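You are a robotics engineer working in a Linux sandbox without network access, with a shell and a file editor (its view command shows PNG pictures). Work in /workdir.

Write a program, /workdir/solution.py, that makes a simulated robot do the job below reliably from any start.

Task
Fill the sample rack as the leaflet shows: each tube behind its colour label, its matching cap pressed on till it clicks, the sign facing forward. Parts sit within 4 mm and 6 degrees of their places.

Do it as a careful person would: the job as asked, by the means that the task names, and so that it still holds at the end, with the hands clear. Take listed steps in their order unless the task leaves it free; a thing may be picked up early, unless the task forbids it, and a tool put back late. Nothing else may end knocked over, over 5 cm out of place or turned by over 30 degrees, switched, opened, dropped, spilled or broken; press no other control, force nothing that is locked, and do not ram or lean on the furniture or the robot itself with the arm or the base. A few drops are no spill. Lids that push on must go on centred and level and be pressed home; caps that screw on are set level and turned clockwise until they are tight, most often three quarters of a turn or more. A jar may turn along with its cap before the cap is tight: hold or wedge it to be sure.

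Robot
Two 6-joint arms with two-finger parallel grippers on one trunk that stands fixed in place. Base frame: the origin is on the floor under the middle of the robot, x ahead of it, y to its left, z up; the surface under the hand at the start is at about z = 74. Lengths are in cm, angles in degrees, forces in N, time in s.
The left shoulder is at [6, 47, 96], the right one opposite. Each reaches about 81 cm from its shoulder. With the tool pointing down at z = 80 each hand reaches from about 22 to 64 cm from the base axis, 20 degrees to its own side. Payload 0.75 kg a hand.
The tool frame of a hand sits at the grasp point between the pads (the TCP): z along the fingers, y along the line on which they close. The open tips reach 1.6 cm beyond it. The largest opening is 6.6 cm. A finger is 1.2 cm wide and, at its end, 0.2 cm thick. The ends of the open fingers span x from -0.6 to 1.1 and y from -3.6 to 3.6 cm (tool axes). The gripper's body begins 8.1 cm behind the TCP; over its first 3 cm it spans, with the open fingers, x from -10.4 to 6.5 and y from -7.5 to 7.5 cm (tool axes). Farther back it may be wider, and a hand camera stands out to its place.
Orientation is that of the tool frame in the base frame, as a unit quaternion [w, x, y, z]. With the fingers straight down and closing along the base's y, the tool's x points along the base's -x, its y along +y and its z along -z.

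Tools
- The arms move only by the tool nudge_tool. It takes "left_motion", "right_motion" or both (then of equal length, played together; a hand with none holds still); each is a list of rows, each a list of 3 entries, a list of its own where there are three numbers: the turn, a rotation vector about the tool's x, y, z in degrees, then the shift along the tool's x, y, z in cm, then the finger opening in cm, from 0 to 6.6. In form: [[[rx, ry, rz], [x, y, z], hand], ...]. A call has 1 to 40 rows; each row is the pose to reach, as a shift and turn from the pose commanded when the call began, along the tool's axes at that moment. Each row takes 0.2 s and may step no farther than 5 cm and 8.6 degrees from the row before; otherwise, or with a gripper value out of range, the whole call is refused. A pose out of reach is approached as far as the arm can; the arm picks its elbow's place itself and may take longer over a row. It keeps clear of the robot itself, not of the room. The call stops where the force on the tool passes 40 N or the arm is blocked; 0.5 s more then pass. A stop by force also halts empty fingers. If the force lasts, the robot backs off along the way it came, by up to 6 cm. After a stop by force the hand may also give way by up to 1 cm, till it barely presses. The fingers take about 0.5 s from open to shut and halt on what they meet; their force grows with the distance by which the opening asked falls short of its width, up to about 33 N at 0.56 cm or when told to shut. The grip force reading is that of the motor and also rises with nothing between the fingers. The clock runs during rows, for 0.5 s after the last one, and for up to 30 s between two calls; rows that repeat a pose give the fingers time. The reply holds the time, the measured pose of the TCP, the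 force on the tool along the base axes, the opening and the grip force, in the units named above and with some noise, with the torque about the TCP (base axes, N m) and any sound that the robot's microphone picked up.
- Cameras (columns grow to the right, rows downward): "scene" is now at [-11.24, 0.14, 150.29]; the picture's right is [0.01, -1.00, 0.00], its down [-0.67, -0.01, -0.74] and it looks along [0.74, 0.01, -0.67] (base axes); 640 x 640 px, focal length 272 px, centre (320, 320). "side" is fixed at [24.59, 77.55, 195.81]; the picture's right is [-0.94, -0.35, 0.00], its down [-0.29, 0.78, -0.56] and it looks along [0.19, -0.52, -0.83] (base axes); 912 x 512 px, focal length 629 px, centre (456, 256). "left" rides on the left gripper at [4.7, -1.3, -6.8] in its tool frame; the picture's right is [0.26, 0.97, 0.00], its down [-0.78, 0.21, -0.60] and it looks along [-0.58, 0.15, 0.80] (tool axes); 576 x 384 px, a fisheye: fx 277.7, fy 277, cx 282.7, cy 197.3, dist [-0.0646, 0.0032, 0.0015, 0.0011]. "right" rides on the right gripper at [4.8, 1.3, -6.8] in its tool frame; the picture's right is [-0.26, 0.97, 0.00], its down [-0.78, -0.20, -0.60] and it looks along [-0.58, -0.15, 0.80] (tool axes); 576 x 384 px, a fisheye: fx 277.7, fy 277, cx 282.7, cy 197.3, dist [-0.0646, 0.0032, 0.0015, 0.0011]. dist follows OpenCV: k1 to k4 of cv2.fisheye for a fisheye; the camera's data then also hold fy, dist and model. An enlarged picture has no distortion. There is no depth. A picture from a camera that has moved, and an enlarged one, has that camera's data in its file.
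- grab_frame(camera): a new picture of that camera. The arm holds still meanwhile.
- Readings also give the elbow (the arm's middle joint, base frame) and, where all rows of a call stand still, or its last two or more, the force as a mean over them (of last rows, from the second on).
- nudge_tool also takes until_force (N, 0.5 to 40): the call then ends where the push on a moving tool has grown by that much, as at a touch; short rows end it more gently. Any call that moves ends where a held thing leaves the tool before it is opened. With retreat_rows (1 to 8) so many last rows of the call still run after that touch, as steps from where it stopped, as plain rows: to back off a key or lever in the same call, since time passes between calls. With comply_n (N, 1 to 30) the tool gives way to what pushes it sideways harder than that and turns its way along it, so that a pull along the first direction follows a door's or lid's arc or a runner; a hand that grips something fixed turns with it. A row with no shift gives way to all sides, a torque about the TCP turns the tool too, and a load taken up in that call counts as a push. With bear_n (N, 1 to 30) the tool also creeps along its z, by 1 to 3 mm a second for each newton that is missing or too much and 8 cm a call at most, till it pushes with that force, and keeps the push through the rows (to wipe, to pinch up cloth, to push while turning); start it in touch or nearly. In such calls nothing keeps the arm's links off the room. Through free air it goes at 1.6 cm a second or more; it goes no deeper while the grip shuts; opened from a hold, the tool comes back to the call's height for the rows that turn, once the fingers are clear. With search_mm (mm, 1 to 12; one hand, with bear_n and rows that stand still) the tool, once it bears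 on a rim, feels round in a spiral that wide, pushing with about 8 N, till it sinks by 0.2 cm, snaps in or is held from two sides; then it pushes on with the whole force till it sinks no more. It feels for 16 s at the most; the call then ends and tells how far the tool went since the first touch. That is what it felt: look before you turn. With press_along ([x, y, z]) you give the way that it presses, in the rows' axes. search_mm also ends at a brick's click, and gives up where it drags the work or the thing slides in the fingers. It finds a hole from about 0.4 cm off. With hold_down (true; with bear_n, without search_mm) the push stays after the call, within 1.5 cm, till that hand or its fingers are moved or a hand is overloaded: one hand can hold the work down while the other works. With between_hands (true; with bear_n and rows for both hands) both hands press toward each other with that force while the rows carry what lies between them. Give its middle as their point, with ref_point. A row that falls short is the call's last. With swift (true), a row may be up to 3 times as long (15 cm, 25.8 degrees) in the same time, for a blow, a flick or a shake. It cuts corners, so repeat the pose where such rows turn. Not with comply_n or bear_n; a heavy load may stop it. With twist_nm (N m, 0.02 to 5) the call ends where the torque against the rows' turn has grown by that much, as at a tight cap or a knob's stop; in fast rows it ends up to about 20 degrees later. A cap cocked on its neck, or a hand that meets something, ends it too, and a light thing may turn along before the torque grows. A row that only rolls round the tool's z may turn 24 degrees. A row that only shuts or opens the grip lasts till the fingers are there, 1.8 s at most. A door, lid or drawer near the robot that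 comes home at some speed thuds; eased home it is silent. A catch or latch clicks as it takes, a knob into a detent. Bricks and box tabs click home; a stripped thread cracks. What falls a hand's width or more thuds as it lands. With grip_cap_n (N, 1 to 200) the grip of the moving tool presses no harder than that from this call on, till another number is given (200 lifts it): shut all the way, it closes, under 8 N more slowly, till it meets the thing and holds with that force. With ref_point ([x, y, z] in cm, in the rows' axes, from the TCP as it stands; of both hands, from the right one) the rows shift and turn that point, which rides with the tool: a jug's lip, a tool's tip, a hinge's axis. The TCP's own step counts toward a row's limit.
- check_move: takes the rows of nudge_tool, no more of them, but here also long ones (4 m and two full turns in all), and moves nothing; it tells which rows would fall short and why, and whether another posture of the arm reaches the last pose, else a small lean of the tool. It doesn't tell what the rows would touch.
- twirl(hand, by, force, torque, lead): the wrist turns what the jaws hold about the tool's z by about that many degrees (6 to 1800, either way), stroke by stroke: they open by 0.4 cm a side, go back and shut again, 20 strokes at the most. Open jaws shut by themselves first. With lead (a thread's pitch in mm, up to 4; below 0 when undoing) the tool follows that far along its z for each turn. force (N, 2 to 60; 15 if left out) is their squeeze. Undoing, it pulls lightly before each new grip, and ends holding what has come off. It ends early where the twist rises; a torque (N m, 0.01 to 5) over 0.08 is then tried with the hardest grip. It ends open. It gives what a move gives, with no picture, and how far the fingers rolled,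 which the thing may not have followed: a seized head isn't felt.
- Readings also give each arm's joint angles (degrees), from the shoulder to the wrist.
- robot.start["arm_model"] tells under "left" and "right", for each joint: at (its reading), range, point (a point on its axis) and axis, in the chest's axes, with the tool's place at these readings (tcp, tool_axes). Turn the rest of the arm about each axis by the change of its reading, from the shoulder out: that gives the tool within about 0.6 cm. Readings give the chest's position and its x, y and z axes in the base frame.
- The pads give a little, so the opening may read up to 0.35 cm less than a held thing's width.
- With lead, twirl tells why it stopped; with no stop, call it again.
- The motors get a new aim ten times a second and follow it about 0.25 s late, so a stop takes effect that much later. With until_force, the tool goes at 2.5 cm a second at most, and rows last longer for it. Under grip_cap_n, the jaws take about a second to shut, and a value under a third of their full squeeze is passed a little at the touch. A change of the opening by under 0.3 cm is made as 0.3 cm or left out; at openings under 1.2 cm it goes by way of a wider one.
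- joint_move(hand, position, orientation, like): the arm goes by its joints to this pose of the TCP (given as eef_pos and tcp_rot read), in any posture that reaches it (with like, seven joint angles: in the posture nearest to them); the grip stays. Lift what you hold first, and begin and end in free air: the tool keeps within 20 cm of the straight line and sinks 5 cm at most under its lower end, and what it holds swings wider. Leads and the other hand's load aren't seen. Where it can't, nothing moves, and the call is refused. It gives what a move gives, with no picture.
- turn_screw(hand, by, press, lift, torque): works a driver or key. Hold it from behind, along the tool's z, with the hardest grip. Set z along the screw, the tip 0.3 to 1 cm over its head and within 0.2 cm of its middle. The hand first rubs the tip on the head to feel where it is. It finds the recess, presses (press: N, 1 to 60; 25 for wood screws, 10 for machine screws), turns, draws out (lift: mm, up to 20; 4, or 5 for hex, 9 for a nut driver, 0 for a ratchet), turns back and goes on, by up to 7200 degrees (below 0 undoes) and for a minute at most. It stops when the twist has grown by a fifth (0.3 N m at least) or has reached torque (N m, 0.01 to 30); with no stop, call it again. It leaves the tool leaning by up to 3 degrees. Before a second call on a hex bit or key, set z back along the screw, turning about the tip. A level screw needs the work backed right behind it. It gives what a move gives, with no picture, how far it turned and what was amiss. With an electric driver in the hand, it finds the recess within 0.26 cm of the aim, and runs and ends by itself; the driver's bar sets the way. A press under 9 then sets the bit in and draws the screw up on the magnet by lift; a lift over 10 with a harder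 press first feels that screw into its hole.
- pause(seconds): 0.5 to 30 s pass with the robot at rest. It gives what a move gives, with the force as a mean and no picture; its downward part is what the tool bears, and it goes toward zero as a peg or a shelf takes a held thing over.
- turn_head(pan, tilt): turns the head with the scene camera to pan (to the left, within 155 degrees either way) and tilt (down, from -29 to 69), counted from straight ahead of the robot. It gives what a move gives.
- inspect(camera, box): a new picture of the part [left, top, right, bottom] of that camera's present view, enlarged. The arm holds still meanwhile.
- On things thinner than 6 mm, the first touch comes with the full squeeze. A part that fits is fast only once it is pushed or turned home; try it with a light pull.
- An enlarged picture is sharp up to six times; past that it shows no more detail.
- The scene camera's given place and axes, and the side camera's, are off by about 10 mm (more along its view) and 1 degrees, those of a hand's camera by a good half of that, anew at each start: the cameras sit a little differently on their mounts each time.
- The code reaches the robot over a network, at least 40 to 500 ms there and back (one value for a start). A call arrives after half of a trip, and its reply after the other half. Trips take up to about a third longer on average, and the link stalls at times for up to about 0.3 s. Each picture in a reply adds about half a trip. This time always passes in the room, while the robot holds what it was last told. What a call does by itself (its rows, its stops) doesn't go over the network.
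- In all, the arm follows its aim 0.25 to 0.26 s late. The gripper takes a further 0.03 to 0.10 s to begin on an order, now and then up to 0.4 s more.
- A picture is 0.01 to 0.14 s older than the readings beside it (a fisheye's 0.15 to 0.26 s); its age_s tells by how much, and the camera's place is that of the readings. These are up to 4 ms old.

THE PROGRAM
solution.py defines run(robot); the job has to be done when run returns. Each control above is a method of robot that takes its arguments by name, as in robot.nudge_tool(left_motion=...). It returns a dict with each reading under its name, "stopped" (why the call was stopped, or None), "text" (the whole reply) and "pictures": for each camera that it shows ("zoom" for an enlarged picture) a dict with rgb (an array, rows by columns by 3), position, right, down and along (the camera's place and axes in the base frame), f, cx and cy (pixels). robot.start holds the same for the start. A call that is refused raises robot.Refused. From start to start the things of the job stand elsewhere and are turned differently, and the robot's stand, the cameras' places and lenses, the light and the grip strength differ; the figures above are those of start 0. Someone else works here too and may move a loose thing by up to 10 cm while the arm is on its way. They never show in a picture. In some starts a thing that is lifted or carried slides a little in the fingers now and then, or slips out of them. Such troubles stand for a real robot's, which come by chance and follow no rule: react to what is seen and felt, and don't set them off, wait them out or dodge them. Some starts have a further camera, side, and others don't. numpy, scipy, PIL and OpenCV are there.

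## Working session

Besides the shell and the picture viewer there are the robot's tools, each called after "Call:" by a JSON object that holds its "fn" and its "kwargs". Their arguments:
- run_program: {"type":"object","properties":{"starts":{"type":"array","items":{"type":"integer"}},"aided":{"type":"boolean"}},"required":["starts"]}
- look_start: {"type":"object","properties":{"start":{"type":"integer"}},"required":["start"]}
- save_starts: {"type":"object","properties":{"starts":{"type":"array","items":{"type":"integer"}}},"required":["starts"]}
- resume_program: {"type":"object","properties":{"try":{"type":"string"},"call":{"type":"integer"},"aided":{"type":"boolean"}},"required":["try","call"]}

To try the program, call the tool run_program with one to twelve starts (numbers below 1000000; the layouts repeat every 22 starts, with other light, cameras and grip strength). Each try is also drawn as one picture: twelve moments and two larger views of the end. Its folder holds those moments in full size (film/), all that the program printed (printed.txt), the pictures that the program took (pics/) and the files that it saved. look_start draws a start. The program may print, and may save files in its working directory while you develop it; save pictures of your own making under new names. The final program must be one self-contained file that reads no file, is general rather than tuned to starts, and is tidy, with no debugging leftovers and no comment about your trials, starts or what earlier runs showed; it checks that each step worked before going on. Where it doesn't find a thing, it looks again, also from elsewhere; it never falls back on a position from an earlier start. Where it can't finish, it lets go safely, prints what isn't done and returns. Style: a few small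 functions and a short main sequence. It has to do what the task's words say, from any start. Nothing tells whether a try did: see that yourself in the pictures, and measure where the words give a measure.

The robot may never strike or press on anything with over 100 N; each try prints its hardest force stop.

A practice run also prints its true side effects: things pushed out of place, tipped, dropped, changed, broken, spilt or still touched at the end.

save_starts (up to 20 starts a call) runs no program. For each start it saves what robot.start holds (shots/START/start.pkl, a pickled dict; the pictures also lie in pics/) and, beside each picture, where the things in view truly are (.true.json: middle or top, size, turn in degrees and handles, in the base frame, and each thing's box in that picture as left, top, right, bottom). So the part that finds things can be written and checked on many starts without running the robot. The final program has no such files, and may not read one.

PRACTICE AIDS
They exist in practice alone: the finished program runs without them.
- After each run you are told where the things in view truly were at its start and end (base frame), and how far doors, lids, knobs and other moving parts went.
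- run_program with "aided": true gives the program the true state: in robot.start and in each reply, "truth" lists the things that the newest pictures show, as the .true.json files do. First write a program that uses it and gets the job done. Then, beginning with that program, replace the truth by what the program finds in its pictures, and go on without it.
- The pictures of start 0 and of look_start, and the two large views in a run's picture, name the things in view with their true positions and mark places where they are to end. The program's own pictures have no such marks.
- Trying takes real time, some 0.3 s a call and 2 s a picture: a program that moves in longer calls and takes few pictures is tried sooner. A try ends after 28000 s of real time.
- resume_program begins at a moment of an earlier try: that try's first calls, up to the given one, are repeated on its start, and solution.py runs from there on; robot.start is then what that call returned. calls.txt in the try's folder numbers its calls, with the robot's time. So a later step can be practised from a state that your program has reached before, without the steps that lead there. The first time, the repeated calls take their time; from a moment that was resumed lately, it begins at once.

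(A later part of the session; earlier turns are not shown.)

Call:
{"fn": "run_program", "kwargs": {"starts": [1,2,3,6,8,14], "aided": true}}

```text
start 1: the program ran to its end; ended at 106 s after 72 calls; force stops 0; side effects: none; picture: runs/020_start1/film.png
truly, at the start (base frame, cm): sample rack middle [62.4, 6.0, 79.9], turned 6.0 degrees; black button tube middle [58.9, 35.0, 78.8], turned -91.0 degrees; red button tube middle [53.6, -18.2, 78.8], turned 66.0 degrees; blue button tube middle [51.4, 26.6, 78.8], turned -124.0 degrees; yellow button tube middle [63.4, -24.8, 78.8], turned -62.0 degrees; green button tube middle [61.0, 28.4, 78.8], turned -84.0 degrees; pink button tube middle [59.6, -39.1, 78.8], turned -111.0 degrees; orange button tube middle [52.9, 21.0, 78.8], turned -63.0 degrees; purple button tube middle [52.2, -31.5, 78.8], turned -112.0 degrees; header sign middle [68.5, 32.2, 79.2], turned -79.0 degrees; black tube cap middle [35.9, -23.9, 75.0], turned 125.0 degrees; red tube cap middle [51.3, 33.6, 75.0], turned -42.0 degrees; blue tube cap middle [37.6, -40.9, 75.0], turned 122.0 degrees; yellow tube cap middle [34.5, 12.2, 75.0], turned -77.0 degrees; green tube cap middle [32.8, -10.3, 75.0], turned 106.0 degrees; pink tube cap middle [43.6, 23.8, 75.0], turned -61.0 degrees
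truly, at the end (base frame, cm): sample rack middle [62.4, 6.0, 79.9], turned 6.0 degrees; black button tube middle [58.9, 35.0, 78.8], turned -91.0 degrees; red button tube middle [53.6, -18.2, 78.8], turned 66.0 degrees; blue button tube middle [51.4, 26.6, 78.8], turned -124.0 degrees; yellow button tube middle [63.4, -24.8, 78.8], turned -62.0 degrees; green button tube middle [61.0, 28.4, 78.8], turned -84.0 degrees; pink button tube middle [59.6, -39.1, 78.8], turned -111.0 degrees; orange button tube middle [52.9, 21.0, 78.8], turned -63.0 degrees; purple button tube middle [52.2, -31.5, 78.8], turned -112.0 degrees; header sign middle [68.5, 32.2, 79.2], turned -79.0 degrees; black tube cap middle [35.9, -23.9, 75.0], turned 125.0 degrees; red tube cap middle [51.3, 33.6, 75.0], turned -42.0 degrees; blue tube cap middle [37.6, -40.9, 75.0], turned 122.0 degrees; yellow tube cap middle [34.5, 12.2, 75.0], turned -77.0 degrees; green tube cap middle [32.8, -10.3, 75.0], turned 106.0 degrees; pink tube cap middle [43.6, 23.8, 75.0], turned -61.0 degrees

start 2: the program ran to its end; ended at 110 s after 72 calls; force stops 0; side effects: none; picture: runs/020_start2/film.png
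truly, at the start (base frame, cm): sample rack middle [58.0, 10.1, 79.9], turned -95.0 degrees; black button tube middle [52.2, 49.6, 78.8], turned -55.0 degrees; red button tube middle [41.4, -2.2, 78.8], turned -120.0 degrees; blue button tube middle [52.1, 38.1, 78.8], turned -64.0 degrees; yellow button tube middle [63.0, -13.3, 78.8], turned -127.0 degrees; green button tube middle [51.8, 44.1, 78.8], turned -81.0 degrees; pink button tube middle [58.8, -35.9, 78.8], turned -54.0 degrees; orange button tube middle [51.9, 32.5, 78.8], turned -82.0 degrees; purple button tube middle [54.5, -9.3, 78.8], turned -103.0 degrees; header sign middle [63.1, 41.5, 79.2], turned -60.0 degrees; black tube cap middle [52.7, -16.6, 75.0], turned 122.0 degrees; red tube cap middle [39.1, 44.8, 75.0], turned -167.0 degrees; blue tube cap middle [40.0, -34.3, 75.0], turned -139.0 degrees; yellow tube cap middle [35.2, 21.1, 75.0], turned -66.0 degrees; green tube cap middle [45.4, -9.7, 75.0], turned 57.0 degrees; pink tube cap middle [44.6, 25.0, 75.0], turned -43.0 degrees
truly, at the end (base frame, cm): sample rack middle [58.0, 10.1, 79.9], turned -95.0 degrees; black button tube middle [52.2, 49.6, 78.8], turned -55.0 degrees; red button tube middle [41.4, -2.2, 78.8], turned -120.0 degrees; blue button tube middle [52.1, 38.1, 78.8], turned -64.0 degrees; yellow button tube middle [63.0, -13.3, 78.8], turned -127.0 degrees; green button tube middle [51.8, 44.1, 78.8], turned -81.0 degrees; pink button tube middle [58.8, -35.9, 78.8], turned -54.0 degrees; orange button tube middle [51.9, 32.5, 78.8], turned -82.0 degrees; purple button tube middle [54.5, -9.3, 78.8], turned -103.0 degrees; header sign middle [63.1, 41.5, 79.2], turned -60.0 degrees; black tube cap middle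 [52.7, -16.6, 75.0], turned 122.0 degrees; red tube cap middle [39.1, 44.8, 75.0], turned -167.0 degrees; blue tube cap middle [40.0, -34.3, 75.0], turned -139.0 degrees; yellow tube cap middle [35.2, 21.1, 75.0], turned -66.0 degrees; green tube cap middle [45.4, -9.7, 75.0], turned 57.0 degrees; pink tube cap middle [44.6, 25.0, 75.0], turned -43.0 degrees

start 3: the program ran to its end; ended at 128 s after 72 calls; force stops 0; side effects: none; picture: runs/020_start3/film.png
truly, at the start (base frame, cm): sample rack middle [61.9, -9.2, 79.9], turned -99.0 degrees; black button tube middle [56.8, 30.2, 78.8], turned 147.0 degrees; red button tube middle [46.6, -24.4, 78.8], turned -110.0 degrees; blue button tube middle [61.3, 20.0, 78.8], turned -88.0 degrees; yellow button tube middle [54.5, -31.4, 78.8], turned -88.0 degrees; green button tube middle [53.4, 23.6, 78.8], turned -55.0 degrees; pink button tube middle [52.6, -47.3, 78.8], turned -88.0 degrees; orange button tube middle [62.1, 11.6, 78.8], turned -85.0 degrees; purple button tube middle [63.6, -39.0, 78.8], turned -94.0 degrees; header sign middle [72.8, 18.2, 79.2], turned -76.0 degrees; black tube cap middle [51.6, -40.4, 75.0], turned 111.0 degrees; red tube cap middle [35.4, 12.9, 75.0], turned 21.0 degrees; blue tube cap middle [37.2, -45.8, 75.0], turned -147.0 degrees; yellow tube cap middle [39.2, -0.6, 75.0], turned -73.0 degrees; green tube cap middle [43.9, -32.0, 75.0], turned 60.0 degrees; pink tube cap middle [44.4, 20.4, 75.0], turned -41.0 degrees
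truly, at the end (base frame, cm): sample rack middle [61.9, -9.2, 79.9], turned -99.0 degrees; black button tube middle [56.8, 30.2, 78.8], turned 147.0 degrees; red button tube middle [46.6, -24.4, 78.8], turned -110.0 degrees; blue button tube middle [61.3, 20.0, 78.8], turned -88.0 degrees; yellow button tube middle [54.5, -31.4, 78.8], turned -88.0 degrees; green button tube middle [53.4, 23.6, 78.8], turned -55.0 degrees; pink button tube middle [52.6, -47.3, 78.8], turned -88.0 degrees; orange button tube middle [62.1, 11.6, 78.8], turned -85.0 degrees; purple button tube middle [63.6, -39.0, 78.8], turned -94.0 degrees; header sign middle [72.8, 18.2, 79.2], turned -76.0 degrees; black tube cap middle [51.6, -40.4, 75.0], turned 111.0 degrees; red tube cap middle [35.4, 12.9, 75.0], turned 21.0 degrees; blue tube cap middle [37.2, -45.8, 75.0], turned -147.0 degrees; yellow tube cap middle [39.2, -0.6, 75.0], turned -73.0 degrees; green tube cap middle [43.9, -32.0, 75.0], turned 60.0 degrees; pink tube cap middle [44.4, 20.4, 75.0], turned -41.0 degrees

start 6: the program ran to its end; ended at 143 s after 72 calls; force stops 0; side effects: none; picture: runs/020_start6/film.png
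truly, at the start (base frame, cm): sample rack middle [61.2, -11.1, 79.9], turned -74.0 degrees; black button tube middle [61.7, 27.5, 78.8], turned -119.0 degrees; red button tube middle [45.9, -20.8, 78.8], turned -110.0 degrees; blue button tube middle [61.5, 19.6, 78.8], turned -45.0 degrees; yellow button tube middle [63.1, -35.3, 78.8], turned -126.0 degrees; green button tube middle [51.2, 17.2, 78.8], turned -75.0 degrees; pink button tube middle [52.5, -43.1, 78.8], turned -96.0 degrees; orange button tube middle [53.0, 12.2, 78.8], turned -89.0 degrees; purple button tube middle [52.5, -31.1, 78.8], turned -127.0 degrees; header sign middle [69.4, 17.9, 79.2], turned -110.0 degrees; black tube cap middle [37.9, -27.6, 75.0], turned 134.0 degrees; red tube cap middle [38.6, 21.5, 75.0], turned -37.0 degrees; blue tube cap middle [36.6, -38.7, 75.0], turned -137.0 degrees; yellow tube cap middle [36.1, 7.1, 75.0], turned -66.0 degrees; green tube cap middle [45.1, -33.6, 75.0], turned 64.0 degrees; pink tube cap middle [53.1, 24.1, 75.0], turned -65.0 degrees
truly, at the end (base frame, cm): sample rack middle [61.2, -11.1, 79.9], turned -74.0 degrees; black button tube middle [61.7, 27.5, 78.8], turned -119.0 degrees; red button tube middle [45.9, -20.8, 78.8], turned -110.0 degrees; blue button tube middle [61.5, 19.6, 78.8], turned -45.0 degrees; yellow button tube middle [63.1, -35.3, 78.8], turned -126.0 degrees; green button tube middle [51.2, 17.2, 78.8], turned -75.0 degrees; pink button tube middle [52.5, -43.1, 78.8], turned -96.0 degrees; orange button tube middle [53.0, 12.2, 78.8], turned -89.0 degrees; purple button tube middle [52.5, -31.1, 78.8], turned -127.0 degrees; header sign middle [69.4, 17.9, 79.2], turned -110.0 degrees; black tube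 cap middle [37.9, -27.6, 75.0], turned 134.0 degrees; red tube cap middle [38.6, 21.5, 75.0], turned -37.0 degrees; blue tube cap middle [36.6, -38.7, 75.0], turned -137.0 degrees; yellow tube cap middle [36.1, 7.1, 75.0], turned -66.0 degrees; green tube cap middle [45.1, -33.6, 75.0], turned 64.0 degrees; pink tube cap middle [53.1, 24.1, 75.0], turned -65.0 degrees

start 8: the program ran to its end; ended at 109 s after 72 calls; force stops 0; side effects: none; picture: runs/020_start8/film.png
truly, at the start (base frame, cm): sample rack middle [60.0, -10.4, 79.9], turned -102.0 degrees; black button tube middle [59.3, 24.6, 78.8], turned -80.0 degrees; red button tube middle [63.5, -34.0, 78.8], turned -67.0 degrees; blue button tube middle [58.8, 17.3, 78.8], turned -15.0 degrees; yellow button tube middle [52.5, -44.8, 78.8], turned 134.0 degrees; green button tube middle [52.3, 17.5, 78.8], turned -86.0 degrees; pink button tube middle [63.7, -43.0, 78.8], turned -84.0 degrees; orange button tube middle [51.1, 11.4, 78.8], turned -75.0 degrees; purple button tube middle [58.4, -37.2, 78.8], turned -59.0 degrees; header sign middle [66.7, 19.9, 79.2], turned -96.0 degrees; black tube cap middle [52.7, -30.2, 75.0], turned 109.0 degrees; red tube cap middle [51.1, 28.1, 75.0], turned 8.0 degrees; blue tube cap middle [32.3, -39.3, 75.0], turned -170.0 degrees; yellow tube cap middle [44.8, 2.1, 75.0], turned -118.0 degrees; green tube cap middle [41.5, -22.1, 75.0], turned 47.0 degrees; pink tube cap middle [35.4, 11.9, 75.0], turned -33.0 degrees
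truly, at the end (base frame, cm): sample rack middle [60.0, -10.4, 79.9], turned -102.0 degrees; black button tube middle [59.3, 24.6, 78.8], turned -80.0 degrees; red button tube middle [63.5, -34.0, 78.8], turned -67.0 degrees; blue button tube middle [58.8, 17.3, 78.8], turned -15.0 degrees; yellow button tube middle [52.5, -44.8, 78.8], turned 134.0 degrees; green button tube middle [52.3, 17.5, 78.8], turned -86.0 degrees; pink button tube middle [63.7, -43.0, 78.8], turned -84.0 degrees; orange button tube middle [51.1, 11.4, 78.8], turned -75.0 degrees; purple button tube middle [58.4, -37.2, 78.8], turned -59.0 degrees; header sign middle [66.7, 19.9, 79.2], turned -96.0 degrees; black tube cap middle [52.7, -30.2, 75.0], turned 109.0 degrees; red tube cap middle [51.1, 28.1, 75.0], turned 8.0 degrees; blue tube cap middle [32.3, -39.3, 75.0], turned -170.0 degrees; yellow tube cap middle [44.8, 2.1, 75.0], turned -118.0 degrees; green tube cap middle [41.5, -22.1, 75.0], turned 47.0 degrees; pink tube cap middle [35.4, 11.9, 75.0], turned -33.0 degrees

start 14: the program ran to its end; ended at 112 s after 72 calls; force stops 0; side effects: none; picture: runs/020_start14/film.png
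truly, at the start (base frame, cm): sample rack middle [56.5, -0.7, 79.9], turned -100.0 degrees; black button tube middle [58.0, 44.9, 78.8], turned -177.0 degrees; red button tube middle [63.5, -24.3, 78.8], turned -66.0 degrees; blue button tube middle [53.7, 27.9, 78.8], turned -55.0 degrees; yellow button tube middle [58.2, -31.6, 78.8], turned -67.0 degrees; green button tube middle [52.5, 34.2, 78.8], turned -79.0 degrees; pink button tube middle [58.1, -40.6, 78.8], turned -115.0 degrees; orange button tube middle [42.8, 12.5, 78.8], turned -70.0 degrees; purple button tube middle [41.1, -13.3, 78.8], turned -119.0 degrees; header sign middle [63.6, 32.8, 79.2], turned -65.0 degrees; black tube cap middle [55.4, -25.2, 75.0], turned 118.0 degrees; red tube cap middle [36.2, 28.8, 75.0], turned 15.0 degrees; blue tube cap middle [34.8, -40.1, 75.0], turned -155.0 degrees; yellow tube cap middle [42.2, 20.6, 75.0], turned -88.0 degrees; green tube cap middle [47.8, -20.9, 75.0], turned 66.0 degrees; pink tube cap middle [46.7, 30.3, 75.0], turned -63.0 degrees
truly, at the end (base frame, cm): sample rack middle [56.5, -0.7, 79.9], turned -100.0 degrees; black button tube middle [58.0, 44.9, 78.8], turned -177.0 degrees; red button tube middle [63.5, -24.3, 78.8], turned -66.0 degrees; blue button tube middle [53.7, 27.9, 78.8], turned -55.0 degrees; yellow button tube middle [58.2, -31.6, 78.8], turned -67.0 degrees; green button tube middle [52.5, 34.2, 78.8], turned -79.0 degrees; pink button tube middle [58.1, -40.6, 78.8], turned -115.0 degrees; orange button tube middle [42.8, 12.5, 78.8], turned -70.0 degrees; purple button tube middle [41.1, -13.3, 78.8], turned -119.0 degrees; header sign middle [63.6, 32.8, 79.2], turned -65.0 degrees; black tube cap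 middle [55.4, -25.2, 75.0], turned 118.0 degrees; red tube cap middle [36.2, 28.8, 75.0], turned 15.0 degrees; blue tube cap middle [34.8, -40.1, 75.0], turned -155.0 degrees; yellow tube cap middle [42.2, 20.6, 75.0], turned -88.0 degrees; green tube cap middle [47.8, -20.9, 75.0], turned 66.0 degrees; pink tube cap middle [46.7, 30.3, 75.0], turned -63.0 degrees
```

```bash
cd /workdir; tail -n 20 runs/020_*/out.txt
```

```text
==> runs/020_start1/out.txt <==
[7, 8] [array([ 1.52,  0.4 , -0.5 , -1.2 , -2.38,  0.66]), array([ 0.33,  0.2 ,  0.09, -2.99,  0.92, -4.76])] [-0.43  0.05 -1.27 -1.06 -2.03  0.88]
3 None
gret:0.6/1.3 pint:1.0/1.2 orat:1.0/1.1 purt:1.0/0.8 blat:0.8/1.1 redt:1.0/1.1 blut:1.0/1.1 yelt:1.0/1.1 grec:1.0/0.6 pinc:0.9/0.4 orac:1.0 purc:0.9 blac:0.9/0.6 redc:0.9/0.4 bluc:1.0/1.1 yelc:1.0/0.7
   sample rack [ 0.26 -0.9 ] -1.2
   header sign [ 0.47 -1.12] -1.6
gret:3.1/1.3 pint:3.4/0.6 orat:4.5/0.8 purt:3.4/0.4 blat:2.9/1.1 redt:5.4/1.1 blut:5.0/0.9 yelt:5.4/1.1 grec:4.3/0.6 pinc:3.1/0.4 orac:2.3 purc:3.4 blac:2.0/0.6 redc:4.1/1.4 bluc:2.3/1.1 yelc:4.5/0.7
   sample rack [ 0.26 -0.9 ] -1.2
   header sign [ 0.47 -1.12] -1.6

==> runs/020_start14/out.txt <==
[8, 8] [array([ 0.61,  0.51, -0.9 , -0.61,  0.71,  1.15]), array([ 0.23,  0.07,  0.09, -1.33,  1.01, -0.56])] [ 0.46 -1.01 -0.35  2.46  1.46 -0.87]
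3 None
gret:1.0/0.4 pint:1.0/1.0 orat:1.0/0.5 purt:1.0/0.4 blat:1.0/0.5 redt:1.0/0.6 blut:1.0/0.9 yelt:1.0/0.5 grec:1.0/0.7 pinc:1.0/0.6 orac:1.0 purc:1.0 blac:1.0/0.6 redc:1.0/0.5 bluc:0.9/0.2 yelc:0.9/0.5
   sample rack [-0.06 -0.22] -0.5
   header sign [ 0.15 -0.26] 0.0
gret:3.5/0.4 pint:3.3/0.5 orat:4.3/0.4 purt:3.8/0.4 blat:3.3/0.5 redt:4.8/0.6 blut:4.7/0.3 yelt:5.3/0.4 grec:3.4/0.7 pinc:3.3/0.1 orac:2.5 purc:2.4 blac:4.7/0.6 redc:2.4/0.5 bluc:2.0/0.2 yelc:3.2/0.2
   sample rack [-0.06 -0.22] -0.5
   header sign [ 0.15 -0.26] 0.0

==> runs/020_start2/out.txt <==
[8, 8] [array([ 0.55,  0.02, -0.03, -1.04, -1.48,  1.43]), array([-0.98, -0.17,  0.55,  1.77, -0.64, -2.  ])] [-0.49 -0.33  0.48  0.34 -1.17 -0.01]
3 None
gret:0.8/0.6 pint:1.0/0.4 orat:1.0/0.8 purt:1.0/0.5 blat:0.9/1.0 redt:1.0/0.4 blut:0.8/0.9 yelt:1.0/0.6 grec:0.8/0.5 pinc:0.9/0.2 orac:0.9 purc:0.9 blac:0.9/0.2 redc:1.0/0.6 bluc:1.0/0.4 yelc:1.0/0.5
   sample rack [ 0.42 -0.25] -0.6
   header sign [ 0.6  -0.27] 0.6
gret:2.9/0.6 pint:3.4/0.4 orat:4.1/0.3 purt:4.0/0.5 blat:3.0/0.8 redt:4.9/0.4 blut:2.6/0.8 yelt:4.6/0.6 grec:3.2/0.7 pinc:3.2/0.6 orac:2.3 purc:3.8 blac:3.5/0.2 redc:2.5/0.6 bluc:2.3/0.4 yelc:2.5/0.5
   sample rack [ 0.42 -0.25] -0.6
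   header sign [ 0.6  -0.27] 0.6

==> runs/020_start3/out.txt <==
[7, 8] [array([-0.6 , -0.31,  0.21,  1.75,  0.74,  2.41]), array([-0.54, -0.02,  0.  ,  0.17,  1.1 , -6.21])] [-0.2  -0.54  0.88 -0.71 -1.12 -0.5 ]
3 None
gret:1.0/0.5 pint:1.0/0.4 orat:1.0/0.8 purt:1.0/0.6 blat:0.8/0.6 redt:1.0/0.5 blut:0.9/0.7 yelt:1.0/0.5 grec:0.9/0.1 pinc:1.0/0.8 orac:1.0 purc:1.0 blac:0.9/0.1 redc:0.8/1.0 bluc:1.0/0.4 yelc:1.7/0.4
   sample rack [-0.08 -0.33] -0.0
   header sign [ 0.01 -0.27] 0.8
gret:4.4/0.3 pint:3.4/0.4 orat:3.8/0.8 purt:4.5/0.6 blat:2.8/0.6 redt:3.4/0.5 blut:4.5/0.1 yelt:4.4/0.5 grec:2.8/0.1 pinc:3.2/0.8 orac:2.3 purc:2.4 blac:2.5/0.1 redc:4.0/0.0 bluc:2.5/0.4 yelc:5.7/0.4
   sample rack [-0.08 -0.33] -0.0
   header sign [ 0.01 -0.27] 0.8

==> runs/020_start6/out.txt <==
[7, 8] [array([-0.19, -0.03,  0.05,  1.36,  0.36, -1.8 ]), array([ 0.59,  0.15,  0.14, -2.7 ,  0.94, -3.06])] [ 0.05 -1.01  0.04  0.65 -1.34  1.4 ]
3 None
gret:1.0/0.4 pint:1.0/1.0 orat:1.0/0.7 purt:1.0/1.0 blat:1.0/0.7 redt:1.0/0.9 blut:0.7/0.4 yelt:1.0/0.9 grec:1.0/0.7 pinc:1.0/0.7 orac:1.0 purc:1.0 blac:1.0/0.4 redc:1.0/0.4 bluc:1.0/0.5 yelc:0.9/0.9
   sample rack [-0.24 -0.4 ] 0.1
   header sign [-0.17 -0.41] -1.0
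gret:4.6/0.4 pint:3.3/0.8 orat:4.1/0.7 purt:3.7/0.3 blat:4.4/0.7 redt:3.3/0.6 blut:4.1/0.4 yelt:4.5/0.4 grec:2.5/0.7 pinc:4.4/0.2 orac:4.5 purc:3.5 blac:1.9/0.4 redc:3.1/0.4 bluc:2.5/0.5 yelc:4.4/0.5
   sample rack [-0.24 -0.4 ] 0.1
   header sign [-0.17 -0.41] -1.0

==> runs/020_start8/out.txt <==
[8, 8] [array([ 0.27,  0.13,  0.04, -1.73,  0.28, -0.24]), array([ 0.8 ,  0.41, -0.17, -1.54, -0.43, -4.98])] [ 0.26 -1.01 -0.17  0.73 -0.11  0.48]
3 None
gret:1.0/0.3 pint:1.0/0.7 orat:1.0/0.3 purt:1.0/0.7 blat:0.8/0.6 redt:1.0/0.1 blut:0.5/0.4 yelt:1.0/0.4 grec:0.8/0.5 pinc:1.0/0.3 orac:1.0 purc:1.0 blac:0.8/0.6 redc:1.0/0.4 bluc:1.0/0.6 yelc:1.5/0.4
   sample rack [0.12 0.17] -0.3
   header sign [0.03 0.21] -0.4
gret:4.9/0.3 pint:3.1/0.7 orat:4.9/0.3 purt:3.4/0.4 blat:3.2/0.2 redt:4.6/0.1 blut:2.9/0.6 yelt:3.4/0.5 grec:3.1/0.2 pinc:4.4/0.3 orac:3.4 purc:1.7 blac:3.8/0.4 redc:4.9/0.4 bluc:1.5/0.6 yelc:5.2/0.4
   sample rack [0.12 0.17] -0.3
   header sign [0.03 0.21] -0.4
```

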